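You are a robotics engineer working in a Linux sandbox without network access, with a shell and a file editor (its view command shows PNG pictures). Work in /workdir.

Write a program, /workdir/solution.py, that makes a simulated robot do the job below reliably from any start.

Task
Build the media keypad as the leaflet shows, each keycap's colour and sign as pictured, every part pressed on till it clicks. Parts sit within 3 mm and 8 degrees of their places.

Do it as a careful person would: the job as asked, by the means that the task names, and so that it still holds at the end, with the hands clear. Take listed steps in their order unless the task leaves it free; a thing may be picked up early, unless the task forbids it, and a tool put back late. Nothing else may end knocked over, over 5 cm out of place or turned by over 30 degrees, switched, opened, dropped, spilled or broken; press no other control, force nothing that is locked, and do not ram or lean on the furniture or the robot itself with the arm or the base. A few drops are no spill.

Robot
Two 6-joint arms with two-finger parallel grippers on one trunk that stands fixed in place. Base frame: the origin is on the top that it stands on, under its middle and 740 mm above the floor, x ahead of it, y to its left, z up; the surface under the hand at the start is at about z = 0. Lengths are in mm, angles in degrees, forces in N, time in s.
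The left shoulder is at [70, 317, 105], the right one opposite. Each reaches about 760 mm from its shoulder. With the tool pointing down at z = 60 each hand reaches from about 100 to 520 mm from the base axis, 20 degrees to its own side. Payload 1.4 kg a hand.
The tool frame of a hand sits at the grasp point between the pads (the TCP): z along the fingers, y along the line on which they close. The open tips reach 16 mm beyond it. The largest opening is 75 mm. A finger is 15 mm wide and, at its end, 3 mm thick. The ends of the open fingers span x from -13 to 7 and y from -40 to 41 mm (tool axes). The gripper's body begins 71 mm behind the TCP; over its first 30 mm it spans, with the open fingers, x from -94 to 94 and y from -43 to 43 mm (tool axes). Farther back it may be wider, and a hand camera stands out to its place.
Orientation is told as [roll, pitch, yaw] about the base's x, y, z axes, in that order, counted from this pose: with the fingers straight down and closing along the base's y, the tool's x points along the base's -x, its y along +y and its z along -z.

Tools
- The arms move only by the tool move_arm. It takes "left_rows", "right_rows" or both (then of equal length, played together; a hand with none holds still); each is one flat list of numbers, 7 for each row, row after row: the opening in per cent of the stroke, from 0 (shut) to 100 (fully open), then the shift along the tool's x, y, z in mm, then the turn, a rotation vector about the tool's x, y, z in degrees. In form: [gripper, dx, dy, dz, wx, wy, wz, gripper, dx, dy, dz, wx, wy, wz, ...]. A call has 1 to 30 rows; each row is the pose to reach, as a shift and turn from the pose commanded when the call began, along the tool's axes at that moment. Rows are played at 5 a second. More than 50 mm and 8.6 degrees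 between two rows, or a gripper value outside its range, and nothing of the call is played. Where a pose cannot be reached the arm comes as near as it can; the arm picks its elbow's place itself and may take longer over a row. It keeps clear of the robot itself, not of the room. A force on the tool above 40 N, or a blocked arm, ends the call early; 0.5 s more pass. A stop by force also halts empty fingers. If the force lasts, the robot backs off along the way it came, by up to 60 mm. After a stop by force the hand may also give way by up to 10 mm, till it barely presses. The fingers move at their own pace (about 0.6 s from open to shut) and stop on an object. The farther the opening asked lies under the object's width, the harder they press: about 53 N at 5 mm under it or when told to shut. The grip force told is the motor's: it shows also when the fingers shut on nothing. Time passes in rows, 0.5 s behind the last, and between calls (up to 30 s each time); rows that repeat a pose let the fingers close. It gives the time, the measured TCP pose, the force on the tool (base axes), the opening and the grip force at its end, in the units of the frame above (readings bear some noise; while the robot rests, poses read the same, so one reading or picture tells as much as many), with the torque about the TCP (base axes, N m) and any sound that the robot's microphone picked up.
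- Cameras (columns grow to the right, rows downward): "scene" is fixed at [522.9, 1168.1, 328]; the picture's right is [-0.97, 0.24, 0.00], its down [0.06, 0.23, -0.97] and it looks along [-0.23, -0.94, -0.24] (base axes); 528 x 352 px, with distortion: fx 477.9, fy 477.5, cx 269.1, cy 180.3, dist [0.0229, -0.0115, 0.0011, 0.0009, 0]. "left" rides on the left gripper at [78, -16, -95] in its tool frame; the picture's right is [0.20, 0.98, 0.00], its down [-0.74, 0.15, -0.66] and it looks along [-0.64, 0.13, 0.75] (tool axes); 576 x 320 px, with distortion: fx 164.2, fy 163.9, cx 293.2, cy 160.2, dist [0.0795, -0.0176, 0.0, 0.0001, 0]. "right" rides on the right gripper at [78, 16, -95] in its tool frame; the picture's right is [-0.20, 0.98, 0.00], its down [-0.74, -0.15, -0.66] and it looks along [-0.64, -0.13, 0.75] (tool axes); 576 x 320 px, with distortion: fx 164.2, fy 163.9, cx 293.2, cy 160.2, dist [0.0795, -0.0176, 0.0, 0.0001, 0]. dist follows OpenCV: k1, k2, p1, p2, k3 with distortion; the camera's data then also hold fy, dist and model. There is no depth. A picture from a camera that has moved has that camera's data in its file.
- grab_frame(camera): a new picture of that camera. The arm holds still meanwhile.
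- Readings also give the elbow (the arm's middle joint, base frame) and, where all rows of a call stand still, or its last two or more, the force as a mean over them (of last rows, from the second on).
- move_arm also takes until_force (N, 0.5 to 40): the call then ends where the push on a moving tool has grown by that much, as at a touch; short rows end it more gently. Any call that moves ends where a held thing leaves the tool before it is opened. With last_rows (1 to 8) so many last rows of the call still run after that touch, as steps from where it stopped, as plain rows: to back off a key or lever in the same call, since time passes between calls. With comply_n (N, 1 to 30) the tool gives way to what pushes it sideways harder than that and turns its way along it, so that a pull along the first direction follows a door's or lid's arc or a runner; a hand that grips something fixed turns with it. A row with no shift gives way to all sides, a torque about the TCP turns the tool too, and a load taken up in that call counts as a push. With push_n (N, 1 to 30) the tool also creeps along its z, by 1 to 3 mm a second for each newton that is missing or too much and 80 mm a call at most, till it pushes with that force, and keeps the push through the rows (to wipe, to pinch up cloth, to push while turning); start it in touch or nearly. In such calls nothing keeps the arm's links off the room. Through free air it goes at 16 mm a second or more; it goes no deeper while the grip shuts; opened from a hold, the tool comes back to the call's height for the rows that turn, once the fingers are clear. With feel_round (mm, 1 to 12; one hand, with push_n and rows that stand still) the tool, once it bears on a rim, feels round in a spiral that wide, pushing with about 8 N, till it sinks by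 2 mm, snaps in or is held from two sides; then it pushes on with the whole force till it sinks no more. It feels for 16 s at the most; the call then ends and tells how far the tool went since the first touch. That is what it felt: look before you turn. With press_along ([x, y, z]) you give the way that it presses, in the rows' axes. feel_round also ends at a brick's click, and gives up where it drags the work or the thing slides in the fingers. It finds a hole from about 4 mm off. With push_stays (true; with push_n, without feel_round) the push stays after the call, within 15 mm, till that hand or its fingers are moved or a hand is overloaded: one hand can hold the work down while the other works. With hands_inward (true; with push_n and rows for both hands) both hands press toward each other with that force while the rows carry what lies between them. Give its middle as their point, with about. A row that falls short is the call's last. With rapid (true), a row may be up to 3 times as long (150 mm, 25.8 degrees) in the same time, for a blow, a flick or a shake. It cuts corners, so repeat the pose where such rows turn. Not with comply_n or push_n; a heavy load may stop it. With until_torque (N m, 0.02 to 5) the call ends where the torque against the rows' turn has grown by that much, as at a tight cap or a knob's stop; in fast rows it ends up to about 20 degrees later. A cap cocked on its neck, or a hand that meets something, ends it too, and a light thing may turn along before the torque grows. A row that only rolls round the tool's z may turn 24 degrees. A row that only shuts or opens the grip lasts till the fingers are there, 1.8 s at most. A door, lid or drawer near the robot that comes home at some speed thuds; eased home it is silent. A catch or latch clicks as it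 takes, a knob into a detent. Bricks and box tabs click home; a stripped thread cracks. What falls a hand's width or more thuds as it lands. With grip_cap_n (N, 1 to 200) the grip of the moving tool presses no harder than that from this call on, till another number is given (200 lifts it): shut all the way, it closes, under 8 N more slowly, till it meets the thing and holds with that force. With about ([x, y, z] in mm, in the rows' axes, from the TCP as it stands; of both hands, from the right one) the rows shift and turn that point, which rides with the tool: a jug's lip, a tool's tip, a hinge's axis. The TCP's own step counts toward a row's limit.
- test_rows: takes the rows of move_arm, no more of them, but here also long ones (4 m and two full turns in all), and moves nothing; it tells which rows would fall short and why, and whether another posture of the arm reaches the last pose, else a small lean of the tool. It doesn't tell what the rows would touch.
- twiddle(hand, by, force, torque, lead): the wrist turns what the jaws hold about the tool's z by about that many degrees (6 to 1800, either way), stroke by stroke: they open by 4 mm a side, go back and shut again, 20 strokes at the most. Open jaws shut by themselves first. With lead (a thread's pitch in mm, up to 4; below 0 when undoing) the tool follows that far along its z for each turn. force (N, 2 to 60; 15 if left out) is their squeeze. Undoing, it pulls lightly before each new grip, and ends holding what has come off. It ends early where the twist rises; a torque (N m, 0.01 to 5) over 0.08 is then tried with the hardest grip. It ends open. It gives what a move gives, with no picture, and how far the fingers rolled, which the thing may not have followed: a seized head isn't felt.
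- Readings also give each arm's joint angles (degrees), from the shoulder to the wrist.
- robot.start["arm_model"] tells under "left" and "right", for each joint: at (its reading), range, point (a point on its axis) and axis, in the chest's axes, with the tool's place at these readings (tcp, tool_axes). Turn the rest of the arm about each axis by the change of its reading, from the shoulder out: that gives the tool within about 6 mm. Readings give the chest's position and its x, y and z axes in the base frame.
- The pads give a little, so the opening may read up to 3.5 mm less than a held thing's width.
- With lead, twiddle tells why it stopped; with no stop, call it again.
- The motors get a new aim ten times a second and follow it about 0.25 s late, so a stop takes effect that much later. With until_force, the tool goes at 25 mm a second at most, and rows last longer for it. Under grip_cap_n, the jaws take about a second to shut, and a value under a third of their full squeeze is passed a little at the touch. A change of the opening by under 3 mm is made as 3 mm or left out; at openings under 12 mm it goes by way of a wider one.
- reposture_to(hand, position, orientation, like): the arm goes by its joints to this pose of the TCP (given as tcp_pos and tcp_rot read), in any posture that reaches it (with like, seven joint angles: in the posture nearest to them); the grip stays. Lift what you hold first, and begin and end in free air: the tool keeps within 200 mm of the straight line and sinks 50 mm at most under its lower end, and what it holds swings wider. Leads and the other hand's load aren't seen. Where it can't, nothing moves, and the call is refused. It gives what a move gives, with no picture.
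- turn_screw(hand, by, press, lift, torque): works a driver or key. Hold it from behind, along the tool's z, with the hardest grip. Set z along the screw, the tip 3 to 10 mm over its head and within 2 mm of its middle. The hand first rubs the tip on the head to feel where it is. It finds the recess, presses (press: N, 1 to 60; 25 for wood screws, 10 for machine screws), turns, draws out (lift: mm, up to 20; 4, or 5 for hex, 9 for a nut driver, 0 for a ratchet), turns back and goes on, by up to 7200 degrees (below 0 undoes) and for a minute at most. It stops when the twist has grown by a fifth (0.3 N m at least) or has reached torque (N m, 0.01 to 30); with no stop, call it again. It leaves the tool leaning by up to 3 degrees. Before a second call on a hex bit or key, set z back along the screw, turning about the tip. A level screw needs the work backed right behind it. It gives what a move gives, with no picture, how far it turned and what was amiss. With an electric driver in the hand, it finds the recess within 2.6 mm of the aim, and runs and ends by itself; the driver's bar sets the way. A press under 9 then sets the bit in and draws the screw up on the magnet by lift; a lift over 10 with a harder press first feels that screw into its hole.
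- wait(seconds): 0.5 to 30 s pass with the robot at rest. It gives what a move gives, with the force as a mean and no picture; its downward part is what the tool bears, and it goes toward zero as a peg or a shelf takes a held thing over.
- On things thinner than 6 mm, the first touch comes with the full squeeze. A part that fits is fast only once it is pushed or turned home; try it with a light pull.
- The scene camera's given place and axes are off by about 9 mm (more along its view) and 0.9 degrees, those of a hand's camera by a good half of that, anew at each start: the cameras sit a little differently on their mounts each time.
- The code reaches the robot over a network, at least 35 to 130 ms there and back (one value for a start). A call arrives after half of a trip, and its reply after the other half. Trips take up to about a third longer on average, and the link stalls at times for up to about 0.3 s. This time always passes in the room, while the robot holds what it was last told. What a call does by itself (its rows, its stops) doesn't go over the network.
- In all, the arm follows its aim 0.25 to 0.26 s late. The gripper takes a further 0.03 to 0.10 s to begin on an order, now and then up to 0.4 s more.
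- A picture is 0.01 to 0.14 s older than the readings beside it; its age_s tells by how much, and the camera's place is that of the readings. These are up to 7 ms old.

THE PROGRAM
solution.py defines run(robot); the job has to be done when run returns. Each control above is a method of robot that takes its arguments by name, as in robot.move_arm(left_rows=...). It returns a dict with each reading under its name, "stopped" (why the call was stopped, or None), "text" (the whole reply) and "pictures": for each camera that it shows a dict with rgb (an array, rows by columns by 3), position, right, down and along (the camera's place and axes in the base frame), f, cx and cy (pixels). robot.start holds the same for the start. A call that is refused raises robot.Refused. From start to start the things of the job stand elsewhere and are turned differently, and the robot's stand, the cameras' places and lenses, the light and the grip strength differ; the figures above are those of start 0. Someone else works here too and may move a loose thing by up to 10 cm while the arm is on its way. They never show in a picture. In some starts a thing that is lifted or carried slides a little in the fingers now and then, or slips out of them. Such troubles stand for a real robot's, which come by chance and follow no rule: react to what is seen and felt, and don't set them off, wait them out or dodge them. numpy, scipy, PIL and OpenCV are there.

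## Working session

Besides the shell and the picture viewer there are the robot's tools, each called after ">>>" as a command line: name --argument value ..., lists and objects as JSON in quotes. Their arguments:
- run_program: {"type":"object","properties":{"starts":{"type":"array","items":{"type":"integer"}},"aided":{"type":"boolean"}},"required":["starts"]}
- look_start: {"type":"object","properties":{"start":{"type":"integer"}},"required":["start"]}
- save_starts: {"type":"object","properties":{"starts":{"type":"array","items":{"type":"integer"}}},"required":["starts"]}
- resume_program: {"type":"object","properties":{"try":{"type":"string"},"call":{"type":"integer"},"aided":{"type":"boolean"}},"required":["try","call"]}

Start 0 reads:
time: 0.0
left_tcp_pos: [161.7, 541.2, 124.8]
left_tcp_rot: [0.6, 0.0, 0.2]
left_force: [0.5, 0.1, 1.1]
left_torque: [0.02, -0.01, -0.01]
left_width: 75.1
left_grip_force: 0.0
left_joint angles: [-58.7, 1.7, 0.0, 102.9, 74.8, 90.3, -58.5]
left_elbow: [75.0, 324.1, 369.0]
right_tcp_pos: [297.9, -243.2, 128.4]
right_tcp_rot: [0.4, 0.3, 0.0]
right_force: [0.3, -0.6, -0.3]
right_torque: [-0.03, 0.01, 0.0]
right_width: 75.1
right_grip_force: 0.0
right_joint angles: [11.2, 3.6, 0.0, 100.2, 76.4, 89.6, 11.2]
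right_elbow: [96.0, -292.9, 369.1]
chest position: [0.1, 0.1, 104.9]
chest axes: [[1.0, 0.0, 0.0], [0.0, 1.0, 0.0], [0.0, 0.0, 1.0]]
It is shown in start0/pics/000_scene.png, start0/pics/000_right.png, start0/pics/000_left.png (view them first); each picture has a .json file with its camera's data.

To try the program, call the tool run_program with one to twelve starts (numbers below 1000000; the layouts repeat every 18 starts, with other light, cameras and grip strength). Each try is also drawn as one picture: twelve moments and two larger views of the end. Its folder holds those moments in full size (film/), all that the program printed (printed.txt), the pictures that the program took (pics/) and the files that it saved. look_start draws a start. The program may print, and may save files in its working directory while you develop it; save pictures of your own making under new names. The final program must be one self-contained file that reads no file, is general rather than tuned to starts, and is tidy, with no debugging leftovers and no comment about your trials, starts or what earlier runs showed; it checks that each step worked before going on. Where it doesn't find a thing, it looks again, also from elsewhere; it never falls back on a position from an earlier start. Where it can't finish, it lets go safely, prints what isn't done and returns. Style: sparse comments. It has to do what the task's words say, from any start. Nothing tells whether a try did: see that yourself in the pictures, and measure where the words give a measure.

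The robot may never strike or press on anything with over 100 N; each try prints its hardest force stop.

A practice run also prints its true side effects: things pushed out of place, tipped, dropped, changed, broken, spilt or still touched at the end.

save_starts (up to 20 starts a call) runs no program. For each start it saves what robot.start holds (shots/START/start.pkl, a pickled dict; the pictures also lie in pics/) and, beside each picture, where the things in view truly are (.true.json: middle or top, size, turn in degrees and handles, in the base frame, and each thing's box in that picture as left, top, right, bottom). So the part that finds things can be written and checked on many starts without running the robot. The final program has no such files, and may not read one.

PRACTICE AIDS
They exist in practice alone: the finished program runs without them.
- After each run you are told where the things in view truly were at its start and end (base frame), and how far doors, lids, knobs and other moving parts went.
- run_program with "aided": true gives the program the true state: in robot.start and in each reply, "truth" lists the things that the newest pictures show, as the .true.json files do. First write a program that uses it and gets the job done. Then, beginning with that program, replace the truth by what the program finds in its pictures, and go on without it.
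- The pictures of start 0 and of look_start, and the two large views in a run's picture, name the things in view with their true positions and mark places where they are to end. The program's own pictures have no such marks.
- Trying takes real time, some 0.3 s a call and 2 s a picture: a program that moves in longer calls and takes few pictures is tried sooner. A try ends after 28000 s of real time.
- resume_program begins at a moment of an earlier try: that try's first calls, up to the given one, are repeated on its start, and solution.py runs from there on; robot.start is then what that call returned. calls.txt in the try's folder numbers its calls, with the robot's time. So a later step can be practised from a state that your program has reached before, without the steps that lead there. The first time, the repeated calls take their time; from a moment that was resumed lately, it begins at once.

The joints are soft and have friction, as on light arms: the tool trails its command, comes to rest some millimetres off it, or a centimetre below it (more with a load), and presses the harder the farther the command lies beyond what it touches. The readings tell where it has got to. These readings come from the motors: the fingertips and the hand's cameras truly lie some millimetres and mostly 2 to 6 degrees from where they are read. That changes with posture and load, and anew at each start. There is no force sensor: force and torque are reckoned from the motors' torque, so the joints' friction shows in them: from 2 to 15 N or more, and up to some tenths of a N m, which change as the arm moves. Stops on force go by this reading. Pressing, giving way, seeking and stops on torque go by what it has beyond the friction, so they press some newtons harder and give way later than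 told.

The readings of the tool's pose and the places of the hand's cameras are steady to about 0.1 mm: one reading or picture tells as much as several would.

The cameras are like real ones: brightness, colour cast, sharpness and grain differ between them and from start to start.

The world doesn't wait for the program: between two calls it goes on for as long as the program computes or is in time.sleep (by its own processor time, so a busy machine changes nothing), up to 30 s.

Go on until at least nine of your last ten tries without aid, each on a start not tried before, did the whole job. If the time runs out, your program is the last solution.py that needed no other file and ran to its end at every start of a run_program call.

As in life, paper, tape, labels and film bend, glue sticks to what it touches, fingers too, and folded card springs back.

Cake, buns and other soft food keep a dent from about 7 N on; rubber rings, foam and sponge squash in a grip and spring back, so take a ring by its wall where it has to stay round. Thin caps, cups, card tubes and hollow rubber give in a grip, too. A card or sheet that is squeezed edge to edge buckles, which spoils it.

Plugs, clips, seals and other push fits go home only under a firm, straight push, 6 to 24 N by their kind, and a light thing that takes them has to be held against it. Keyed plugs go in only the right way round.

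```bash
cd /workdir; ls -laR . | head -60; nproc; free -g; python3 -c "import cv2, numpy, scipy; print(cv2.__version__, numpy.__version__, scipy.__version__)"; for f in start0/pics/*.json; do echo $f; cat $f; echo; done
```

```text
.:
total 16
drwxr-xr-x  4 agent agent 4096 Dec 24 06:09 .
drwxr-xr-x 22 root  root  4096 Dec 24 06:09 ..
drwxr-xr-x  2 agent agent 4096 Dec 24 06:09 pics
drwxr-xr-x  3 agent agent 4096 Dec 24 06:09 start0

./pics:
total 8
drwxr-xr-x 2 agent agent 4096 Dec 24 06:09 .
drwxr-xr-x 4 agent agent 4096 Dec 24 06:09 ..

./start0:
total 12
drwxr-xr-x 3 agent agent 4096 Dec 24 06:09 .
drwxr-xr-x 4 agent agent 4096 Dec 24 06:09 ..
drwxr-xr-x 2 agent agent 4096 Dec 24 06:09 pics

./start0/pics:
total 716
drwxr-xr-x 2 agent agent   4096 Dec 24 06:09 .
drwxr-xr-x 3 agent agent   4096 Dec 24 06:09 ..
-rw-r--r-- 1 agent agent    268 Jan  1  1970 000_left.json
-rw-r--r-- 1 agent agent 227761 Jan  1  1970 000_left.png
-rw-r--r-- 1 agent agent    271 Jan  1  1970 000_right.json
-rw-r--r-- 1 agent agent 197597 Jan  1  1970 000_right.png
-rw-r--r-- 1 agent agent    273 Jan  1  1970 000_scene.json
-rw-r--r-- 1 agent agent 278900 Jan  1  1970 000_scene.png
2
               total        used        free      shared  buff/cache   available
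Mem:               3           0           3           0           0           3
Swap:              0           0           0
4.12.0 2.3.5 1.16.1
start0/pics/000_left.json
{"position": [83.6, 523.9, 219.9], "right": [-0.2073, 0.9783, 0.0092], "down": [0.7369, 0.1499, 0.6591], "along": [0.6433, 0.1433, -0.752], "f": 164.2, "cx": 293.2, "cy": 160.2, "fy": 163.9, "dist": [0.0795, -0.0176, 0.0, 0.0001, 0], "model": "radial", "age_s": 0.028}
start0/pics/000_right.json
{"position": [219.6, -227.6, 224.4], "right": [0.2008, 0.9796, 0.0051], "down": [0.7411, -0.1553, 0.6532], "along": [0.6407, -0.1274, -0.7572], "f": 164.2, "cx": 293.2, "cy": 160.2, "fy": 163.9, "dist": [0.0795, -0.0176, 0.0, 0.0001, 0], "model": "radial", "age_s": 0.05}
start0/pics/000_scene.json
{"position": [522.9, 1168.1, 328.0], "right": [-0.9713, 0.238, 0.0], "down": [0.0567, 0.2314, -0.9712], "along": [-0.2311, -0.9433, -0.2383], "f": 477.9, "cx": 269.1, "cy": 180.3, "fy": 477.5, "dist": [0.0229, -0.0115, 0.0011, 0.0009, 0], "model": "radial", "age_s": 0.069}
```

View /workdir/start0/pics/000_scene.png

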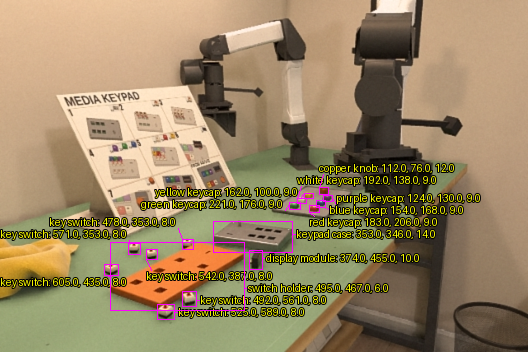

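View /workdir/start0/pics/000_right.png

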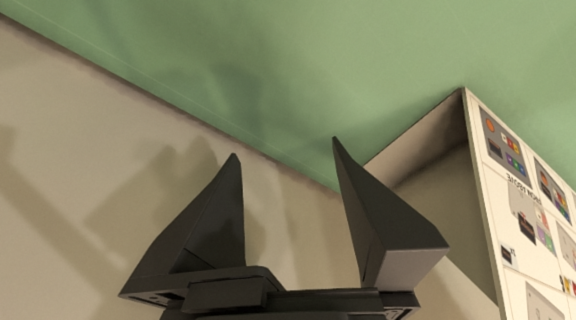

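View /workdir/start0/pics/000_left.png

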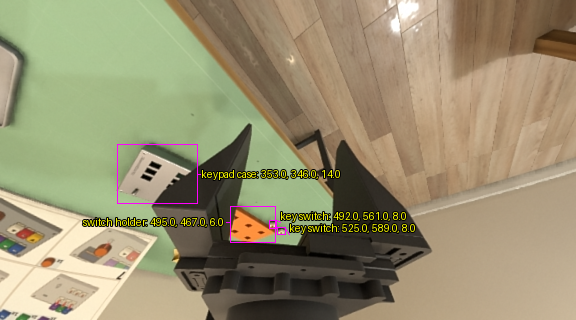

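>>> save_starts --starts '[0,1,2,3,4,5,6,7,8,9,10,11,12,13,14,15,16,17]'

```text
shots/0: start.pkl, pics/000_scene.true.json, pics/000_right.true.json, pics/000_left.true.json
shots/1: start.pkl, pics/000_scene.true.json, pics/000_right.true.json, pics/000_left.true.json
shots/2: start.pkl, pics/000_scene.true.json, pics/000_right.true.json, pics/000_left.true.json
shots/3: start.pkl, pics/000_scene.true.json, pics/000_right.true.json, pics/000_left.true.json
shots/4: start.pkl, pics/000_scene.true.json, pics/000_right.true.json, pics/000_left.true.json
shots/5: start.pkl, pics/000_scene.true.json, pics/000_right.true.json, pics/000_left.true.json
shots/6: start.pkl, pics/000_scene.true.json, pics/000_right.true.json, pics/000_left.true.json
shots/7: start.pkl, pics/000_scene.true.json, pics/000_right.true.json, pics/000_left.true.json
shots/8: start.pkl, pics/000_scene.true.json, pics/000_right.true.json, pics/000_left.true.json
shots/9: start.pkl, pics/000_scene.true.json, pics/000_right.true.json, pics/000_left.true.json
shots/10: start.pkl, pics/000_scene.true.json, pics/000_right.true.json, pics/000_left.true.json
shots/11: start.pkl, pics/000_scene.true.json, pics/000_right.true.json, pics/000_left.true.json
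shots/12: start.pkl, pics/000_scene.true.json, pics/000_right.true.json, pics/000_left.true.json
shots/13: start.pkl, pics/000_scene.true.json, pics/000_right.true.json, pics/000_left.true.json
shots/14: start.pkl, pics/000_scene.true.json, pics/000_right.true.json, pics/000_left.true.json
shots/15: start.pkl, pics/000_scene.true.json, pics/000_right.true.json, pics/000_left.true.json
shots/16: start.pkl, pics/000_scene.true.json, pics/000_right.true.json, pics/000_left.true.json
shots/17: start.pkl, pics/000_scene.true.json, pics/000_right.true.json, pics/000_left.true.json
```

>>> look_start --start 1

```text
time: 0.0
left_tcp_pos: [161.3, 540.4, 125.8]
left_tcp_rot: [0.4, 0.3, 0.1]
left_force: [0.4, -0.8, 0.6]
left_torque: [0.01, 0.01, 0.02]
left_width: 74.9
left_grip_force: 0.1
left_joint angles: [-58.6, 1.7, 0.0, 102.7, 75.4, 90.5, -58.5]
left_elbow: [74.2, 323.9, 369.0]
right_tcp_pos: [294.7, -243.9, 129.6]
right_tcp_rot: [0.3, 1.0, 0.0]
right_force: [0.9, -0.1, 0.3]
right_torque: [0.0, -0.02, -0.01]
right_width: 74.9
right_grip_force: 0.0
right_joint angles: [11.1, 3.4, 0.0, 100.3, 77.2, 89.5, 11.1]
right_elbow: [94.7, -293.0, 368.9]
chest position: [-0.1, 0.1, 105.2]
chest axes: [[1.0, 0.0, 0.0], [0.0, 1.0, 0.0], [0.0, 0.0, 1.0]]
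pictures: runs/002_start1/pics/000_scene.png, runs/002_start1/pics/000_right.png, runs/002_start1/pics/000_left.png
```

```bash
cd /workdir; ls -R shots/0; for f in shots/0/pics/*.true.json; do echo $f; cat $f; echo; done; python3 -c "
import pickle
s=pickle.load(open('shots/0/start.pkl','rb'))
for k,v in s.items():
    if k=='pictures':
        for c,p in v.items(): print(c,{a:(b if a!='rgb' else b.shape) for a,b in p.items()})
    else: print(k,v)
"
```

```text
shots/0:
pics
start.pkl

shots/0/pics:
000_left.json
000_left.png
000_left.true.json
000_right.json
000_right.png
000_right.true.json
000_scene.json
000_scene.png
000_scene.true.json
shots/0/pics/000_left.true.json
{"time_s": 0.0, "things": [{"name": "keypad case", "centre": [353.0, 346.0, 14.0], "size": [128.0, 88.0, 28.0], "yaw": -33.0, "tilt": 0, "foot_top_z": [0.0, 28.0], "box": [117, 144, 197, 203]}, {"name": "key switch", "centre": [571.0, 353.0, 8.0], "size": [16.0, 16.0, 17.0], "yaw": 78.0, "tilt": 0, "foot_top_z": [0.0, 17.0]}, {"name": "key switch", "centre": [542.0, 387.0, 8.0], "size": [16.0, 16.0, 17.0], "yaw": 105.0, "tilt": 0, "foot_top_z": [0.0, 17.0]}, {"name": "key switch", "centre": [605.0, 435.0, 8.0], "size": [16.0, 16.0, 17.0], "yaw": -139.0, "tilt": 0, "foot_top_z": [0.0, 17.0]}, {"name": "key switch", "centre": [525.0, 589.0, 8.0], "size": [16.0, 16.0, 17.0], "yaw": 51.0, "tilt": 0, "foot_top_z": [0.0, 17.0], "box": [277, 227, 285, 234]}, {"name": "key switch", "centre": [492.0, 561.0, 8.0], "size": [16.0, 16.0, 17.0], "yaw": 102.0, "tilt": 0, "foot_top_z": [0.0, 17.0], "box": [269, 220, 276, 228]}, {"name": "key switch", "centre": [478.0, 353.0, 8.0], "size": [16.0, 16.0, 17.0], "yaw": -20.0, "tilt": 0, "foot_top_z": [0.0, 17.0]}, {"name": "blue keycap", "centre": [154.0, 168.0, 9.0],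 "size": [18.0, 18.0, 10.0], "yaw": -128.0, "tilt": 0, "foot_top_z": [4.0, 14.0]}, {"name": "green keycap", "centre": [221.0, 176.0, 9.0], "size": [18.0, 18.0, 10.0], "yaw": -128.0, "tilt": 0, "foot_top_z": [4.0, 14.0]}, {"name": "purple keycap", "centre": [124.0, 130.0, 9.0], "size": [18.0, 18.0, 10.0], "yaw": -128.0, "tilt": 0, "foot_top_z": [4.0, 14.0]}, {"name": "yellow keycap", "centre": [162.0, 100.0, 9.0], "size": [18.0, 18.0, 10.0], "yaw": -128.0, "tilt": 0, "foot_top_z": [4.0, 14.0]}, {"name": "red keycap", "centre": [183.0, 206.0, 9.0], "size": [18.0, 18.0, 10.0], "yaw": -128.0, "tilt": 0, "foot_top_z": [4.0, 14.0]}, {"name": "white keycap", "centre": [192.0, 138.0, 9.0], "size": [18.0, 18.0, 10.0], "yaw": -128.0, "tilt": 0, "foot_top_z": [4.0, 14.0]}, {"name": "display module", "centre": [374.0, 455.0, 10.0], "size": [34.0, 20.0, 17.0], "yaw": 66.0, "tilt": 90, "foot_top_z": [0.0, 20.0]}, {"name": "copper knob", "centre": [112.0, 76.0, 12.0], "size": [22.0, 22.0, 15.0], "yaw": -128.0, "tilt": 0, "foot_top_z": [4.0, 19.0]}, {"name": "switch holder", "centre": [495.0, 467.0, 6.0], "size": [204.0, 100.0, 12.0], "yaw": -135.0, "tilt": 0, "foot_top_z": [0.0, 12.0], "box": [230, 206, 275, 242]}]}
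shots/0/pics/000_right.true.json
{"time_s": 0.0, "things": [{"name": "keypad case", "centre": [353.0, 346.0, 14.0], "size": [128.0, 88.0, 28.0], "yaw": -33.0, "tilt": 0, "foot_top_z": [0.0, 28.0]}, {"name": "key switch", "centre": [571.0, 353.0, 8.0], "size": [16.0, 16.0, 17.0], "yaw": 78.0, "tilt": 0, "foot_top_z": [0.0, 17.0]}, {"name": "key switch", "centre": [542.0, 387.0, 8.0], "size": [16.0, 16.0, 17.0], "yaw": 105.0, "tilt": 0, "foot_top_z": [0.0, 17.0]}, {"name": "key switch", "centre": [605.0, 435.0, 8.0], "size": [16.0, 16.0, 17.0], "yaw": -139.0, "tilt": 0, "foot_top_z": [0.0, 17.0]}, {"name": "key switch", "centre": [525.0, 589.0, 8.0], "size": [16.0, 16.0, 17.0], "yaw": 51.0, "tilt": 0, "foot_top_z": [0.0, 17.0]}, {"name": "key switch", "centre": [492.0, 561.0, 8.0], "size": [16.0, 16.0, 17.0], "yaw": 102.0, "tilt": 0, "foot_top_z": [0.0, 17.0]}, {"name": "key switch", "centre": [478.0, 353.0, 8.0], "size": [16.0, 16.0, 17.0], "yaw": -20.0, "tilt": 0, "foot_top_z": [0.0, 17.0]}, {"name": "blue keycap", "centre": [154.0, 168.0, 9.0], "size": [18.0, 18.0, 10.0], "yaw": -128.0, "tilt": 0, "foot_top_z": [4.0, 14.0]}, {"name": "green keycap", "centre": [221.0, 176.0, 9.0], "size": [18.0, 18.0, 10.0], "yaw": -128.0, "tilt": 0, "foot_top_z": [4.0, 14.0]}, {"name": "purple keycap", "centre": [124.0, 130.0, 9.0], "size": [18.0, 18.0, 10.0], "yaw": -128.0, "tilt": 0, "foot_top_z": [4.0, 14.0]}, {"name": "yellow keycap", "centre": [162.0, 100.0, 9.0], "size": [18.0, 18.0, 10.0], "yaw": -128.0, "tilt": 0, "foot_top_z": [4.0, 14.0]}, {"name": "red keycap", "centre": [183.0, 206.0, 9.0], "size": [18.0, 18.0, 10.0], "yaw": -128.0, "tilt": 0, "foot_top_z": [4.0, 14.0]}, {"name": "white keycap", "centre": [192.0, 138.0, 9.0], "size": [18.0, 18.0, 10.0], "yaw": -128.0, "tilt":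 0, "foot_top_z": [4.0, 14.0]}, {"name": "display module", "centre": [374.0, 455.0, 10.0], "size": [34.0, 20.0, 17.0], "yaw": 66.0, "tilt": 90, "foot_top_z": [0.0, 20.0]}, {"name": "copper knob", "centre": [112.0, 76.0, 12.0], "size": [22.0, 22.0, 15.0], "yaw": -128.0, "tilt": 0, "foot_top_z": [4.0, 19.0]}, {"name": "switch holder", "centre": [495.0, 467.0, 6.0], "size": [204.0, 100.0, 12.0], "yaw": -135.0, "tilt": 0, "foot_top_z": [0.0, 12.0]}]}
shots/0/pics/000_scene.true.json
{"time_s": 0.0, "things": [{"name": "keypad case", "centre": [353.0, 346.0, 14.0], "size": [128.0, 88.0, 28.0], "yaw": -33.0, "tilt": 0, "foot_top_z": [0.0, 28.0], "box": [213, 221, 292, 252]}, {"name": "key switch", "centre": [571.0, 353.0, 8.0], "size": [16.0, 16.0, 17.0], "yaw": 78.0, "tilt": 0, "foot_top_z": [0.0, 17.0], "box": [128, 243, 140, 254]}, {"name": "key switch", "centre": [542.0, 387.0, 8.0], "size": [16.0, 16.0, 17.0], "yaw": 105.0, "tilt": 0, "foot_top_z": [0.0, 17.0], "box": [146, 249, 157, 259]}, {"name": "key switch", "centre": [605.0, 435.0, 8.0], "size": [16.0, 16.0, 17.0], "yaw": -139.0, "tilt": 0, "foot_top_z": [0.0, 17.0], "box": [104, 264, 118, 275]}, {"name": "key switch", "centre": [525.0, 589.0, 8.0], "size": [16.0, 16.0, 17.0], "yaw": 51.0, "tilt": 0, "foot_top_z": [0.0, 17.0], "box": [157, 304, 174, 319]}, {"name": "key switch", "centre": [492.0, 561.0, 8.0], "size": [16.0, 16.0, 17.0], "yaw": 102.0, "tilt": 0, "foot_top_z": [0.0, 17.0], "box": [182, 291, 196, 306]}, {"name": "key switch", "centre": [478.0, 353.0, 8.0], "size": [16.0, 16.0, 17.0], "yaw": -20.0, "tilt": 0, "foot_top_z": [0.0, 17.0], "box": [182, 239, 193, 249]}, {"name": "blue keycap", "centre": [154.0, 168.0, 9.0], "size": [18.0, 18.0, 10.0], "yaw": -128.0, "tilt": 0, "foot_top_z": [4.0, 14.0], "box":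 [316, 200, 325, 207]}, {"name": "green keycap", "centre": [221.0, 176.0, 9.0], "size": [18.0, 18.0, 10.0], "yaw": -128.0, "tilt": 0, "foot_top_z": [4.0, 14.0], "box": [289, 202, 300, 209]}, {"name": "purple keycap", "centre": [124.0, 130.0, 9.0], "size": [18.0, 18.0, 10.0], "yaw": -128.0, "tilt": 0, "foot_top_z": [4.0, 14.0], "box": [323, 195, 332, 201]}, {"name": "yellow keycap", "centre": [162.0, 100.0, 9.0], "size": [18.0, 18.0, 10.0], "yaw": -128.0, "tilt": 0, "foot_top_z": [4.0, 14.0], "box": [304, 193, 313, 198]}, {"name": "red keycap", "centre": [183.0, 206.0, 9.0], "size": [18.0, 18.0, 10.0], "yaw": -128.0, "tilt": 0, "foot_top_z": [4.0, 14.0], "box": [309, 205, 319, 212]}, {"name": "white keycap", "centre": [192.0, 138.0, 9.0], "size": [18.0, 18.0, 10.0], "yaw": -128.0, "tilt": 0, "foot_top_z": [4.0, 14.0], "box": [297, 198, 306, 203]}, {"name": "display module", "centre": [374.0, 455.0, 10.0], "size": [34.0, 20.0, 17.0], "yaw": 66.0, "tilt": 90, "foot_top_z": [0.0, 20.0], "box": [249, 250, 262, 269]}, {"name": "copper knob", "centre": [112.0, 76.0, 12.0], "size": [22.0, 22.0, 15.0], "yaw": -128.0, "tilt": 0, "foot_top_z": [4.0, 19.0], "box": [319, 187, 328, 194]}, {"name": "switch holder", "centre": [495.0, 467.0, 6.0], "size": [204.0, 100.0, 12.0], "yaw": -135.0, "tilt": 0, "foot_top_z": [0.0, 12.0], "box": [110, 242, 244, 310]}]}
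stopped None
text time: 0.0
left_tcp_pos: [161.7, 541.2, 124.8]
left_tcp_rot: [0.6, 0.0, 0.2]
left_force: [0.5, 0.1, 1.1]
left_torque: [0.02, -0.01, -0.01]
left_width: 75.1
left_grip_force: 0.0
left_joint angles: [-58.7, 1.7, 0.0, 102.9, 74.8, 90.3, -58.5]
left_elbow: [75.0, 324.1, 369.0]
right_tcp_pos: [297.9, -243.2, 128.4]
right_tcp_rot: [0.4, 0.3, 0.0]
right_force: [0.3, -0.6, -0.3]
right_torque: [-0.03, 0.01, 0.0]
right_width: 75.1
right_grip_force: 0.0
right_joint angles: [11.2, 3.6, 0.0, 100.2, 76.4, 89.6, 11.2]
right_elbow: [96.0, -292.9, 369.1]
chest position: [0.1, 0.1, 104.9]
chest axes: [[1.0, 0.0, 0.0], [0.0, 1.0, 0.0], [0.0, 0.0, 1.0]]
time 0.0
left_tcp_pos [161.7, 541.2, 124.8]
left_tcp_rot [0.6, 0.0, 0.2]
left_force [0.5, 0.1, 1.1]
left_torque [0.02, -0.01, -0.01]
left_width 75.1
left_grip_force 0.0
left_joint angles [-58.7, 1.7, 0.0, 102.9, 74.8, 90.3, -58.5]
left_elbow [75.0, 324.1, 369.0]
right_tcp_pos [297.9, -243.2, 128.4]
right_tcp_rot [0.4, 0.3, 0.0]
right_force [0.3, -0.6, -0.3]
right_torque [-0.03, 0.01, 0.0]
right_width 75.1
right_grip_force 0.0
right_joint angles [11.2, 3.6, 0.0, 100.2, 76.4, 89.6, 11.2]
right_elbow [96.0, -292.9, 369.1]
chest position [0.1, 0.1, 104.9]
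chest axes [[1.0, 0.0, 0.0], [0.0, 1.0, 0.0], [0.0, 0.0, 1.0]]
scene {'position': array([ 522.9, 1168.1,  328. ]), 'right': array([-0.9713,  0.238 ,  0.    ]), 'down': array([ 0.0567,  0.2314, -0.9712]), 'along': array([-0.2311, -0.9433, -0.2383]), 'f': 477.9, 'cx': 269.1, 'cy': 180.3, 'fy': 477.5, 'dist': array([ 0.0229, -0.0115,  0.0011,  0.0009,  0.    ]), 'model': 'radial', 'age_s': 0.069, 'rgb': (352, 528, 3)}
right {'position': array([ 219.6, -227.6,  224.4]), 'right': array([0.2008, 0.9796, 0.0051]), 'down': array([ 0.7411, -0.1553,  0.6532]), 'along': array([ 0.6407, -0.1274, -0.7572]), 'f': 164.2, 'cx': 293.2, 'cy': 160.2, 'fy': 163.9, 'dist': array([ 0.0795, -0.0176,  0.    ,  0.0001,  0.    ]), 'model': 'radial', 'age_s': 0.05, 'rgb': (320, 576, 3)}
left {'position': array([ 83.6, 523.9, 219.9]), 'right': array([-0.2073,  0.9783,  0.0092]), 'down': array([0.7369, 0.1499, 0.6591]), 'along': array([ 0.6433,  0.1433, -0.752 ]), 'f': 164.2, 'cx': 293.2, 'cy': 160.2, 'fy': 163.9, 'dist': array([ 0.0795, -0.0176,  0.    ,  0.0001,  0.    ]), 'model': 'radial', 'age_s': 0.028, 'rgb': (320, 576, 3)}
arm_model {'left': {'at': [-58.71, 1.71, 0.0, 102.95, 74.85, 90.31, -58.54], 'range': [[-148.0, 173.0], [-88.0, 118.0], [0.0, 0.0], [2.0, 175.0], [-88.0, 88.0], [2.0, 178.0], [-118.0, 118.0]], 'point': [[60.0, 300.0, -40.9], [70.4, 317.1, 0.0], [70.4, 317.1, 0.0], [74.5, 323.8, 263.9], [205.5, 539.3, 260.0], [226.3, 573.6, 186.3], [205.8, 540.2, 150.7]], 'axis': [[0.0, 0.0, -1.0], [-0.8545, 0.5194, 0.0], [0.0, 0.0, 0.0], [-0.8545, 0.5194, 0.0], [-0.8545, 0.5194, 0.0], [0.5194, 0.8545, 0.0086], [0.0001, -0.0102, 0.9999]], 'slides': [False, False, False, False, False, False, False], 'tcp': [161.8, 541.5, 19.7], 'tool_axes': [[-1.0, -0.0028, 0.0], [-0.0028, 0.9999, 0.0102], [-0.0001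, 0.0102, -0.9999]]}, 'right': {'at': [11.17, 3.55, 0.0, 100.23, 76.43, 89.58, 11.16], 'range': [[-148.0, 173.0], [-88.0, 118.0], [0.0, 0.0], [2.0, 175.0], [-88.0, 88.0], [2.0, 178.0], [-118.0, 118.0]], 'point': [[60.0, -300.0, -40.9], [79.6, -296.1, 0.0], [79.6, -296.1, 0.0], [95.7, -292.9, 263.5], [343.1, -244.1, 263.4], [381.6, -236.5, 189.3], [342.7, -243.9, 154.1]], 'axis': [[0.0, 0.0, 1.0], [-0.1938, 0.981, 0.0], [0.0, 0.0, 0.0], [-0.1938, 0.981, 0.0], [-0.1938, 0.981, 0.0], [-0.981, -0.1938, 0.0036], [-0.005, 0.0065, -1.0]], 'slides': [False, False, False, False, False, False, False], 'tcp': [298.0, -243.1, 23.4], 'tool_axes': [[-1.0, -0.0003, 0.005], [-0.0003, 1.0, 0.0065], [-0.005, 0.0065, -1.0]]}}
```

```bash
cd /workdir; mkdir -p dev; cat > dev/show.py <<'E'
import pickle, json, cv2, numpy as np
ims=[]
for i in range(18):
    s=pickle.load(open(f'shots/{i}/start.pkl','rb'))
    im=s['scene']['rgb'][:,:,::-1].copy()
    cv2.putText(im,str(i),(5,20),0,0.7,(255,255,255),2)
    ims.append(im)
    t=json.load(open(f'shots/{i}/pics/000_scene.true.json'))['things']
    print('---',i,'L',s['left_tcp_pos'],'R',s['right_tcp_pos'],'cam',s['scene']['position'],s['scene']['f'], s['left']['f'])
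    for o in t: print('   ',o['name'],o['centre'],o['size'],o['yaw'],o['tilt'])
for k in range(3):
    g=np.vstack([np.hstack(ims[k*6+r*3:k*6+r*3+3]) for r in range(2)])
    cv2.imwrite(f'dev/scene{k}.png',g)
E
python3 dev/show.py
```

```text
Traceback (most recent call last):
  File "/workdir/dev/show.py", line 5, in <module>
    im=s['scene']['rgb'][:,:,::-1].copy()
       ~^^^^^^^^^
KeyError: 'scene'
```

View /workdir/dev/scene0.png

```text
The path /workdir/dev/scene0.png does not exist. Please provide a valid path.
```

View /workdir/dev/scene1.png

```text
The path /workdir/dev/scene1.png does not exist. Please provide a valid path.
```

View /workdir/dev/scene2.png

```text
The path /workdir/dev/scene2.png does not exist. Please provide a valid path.
```

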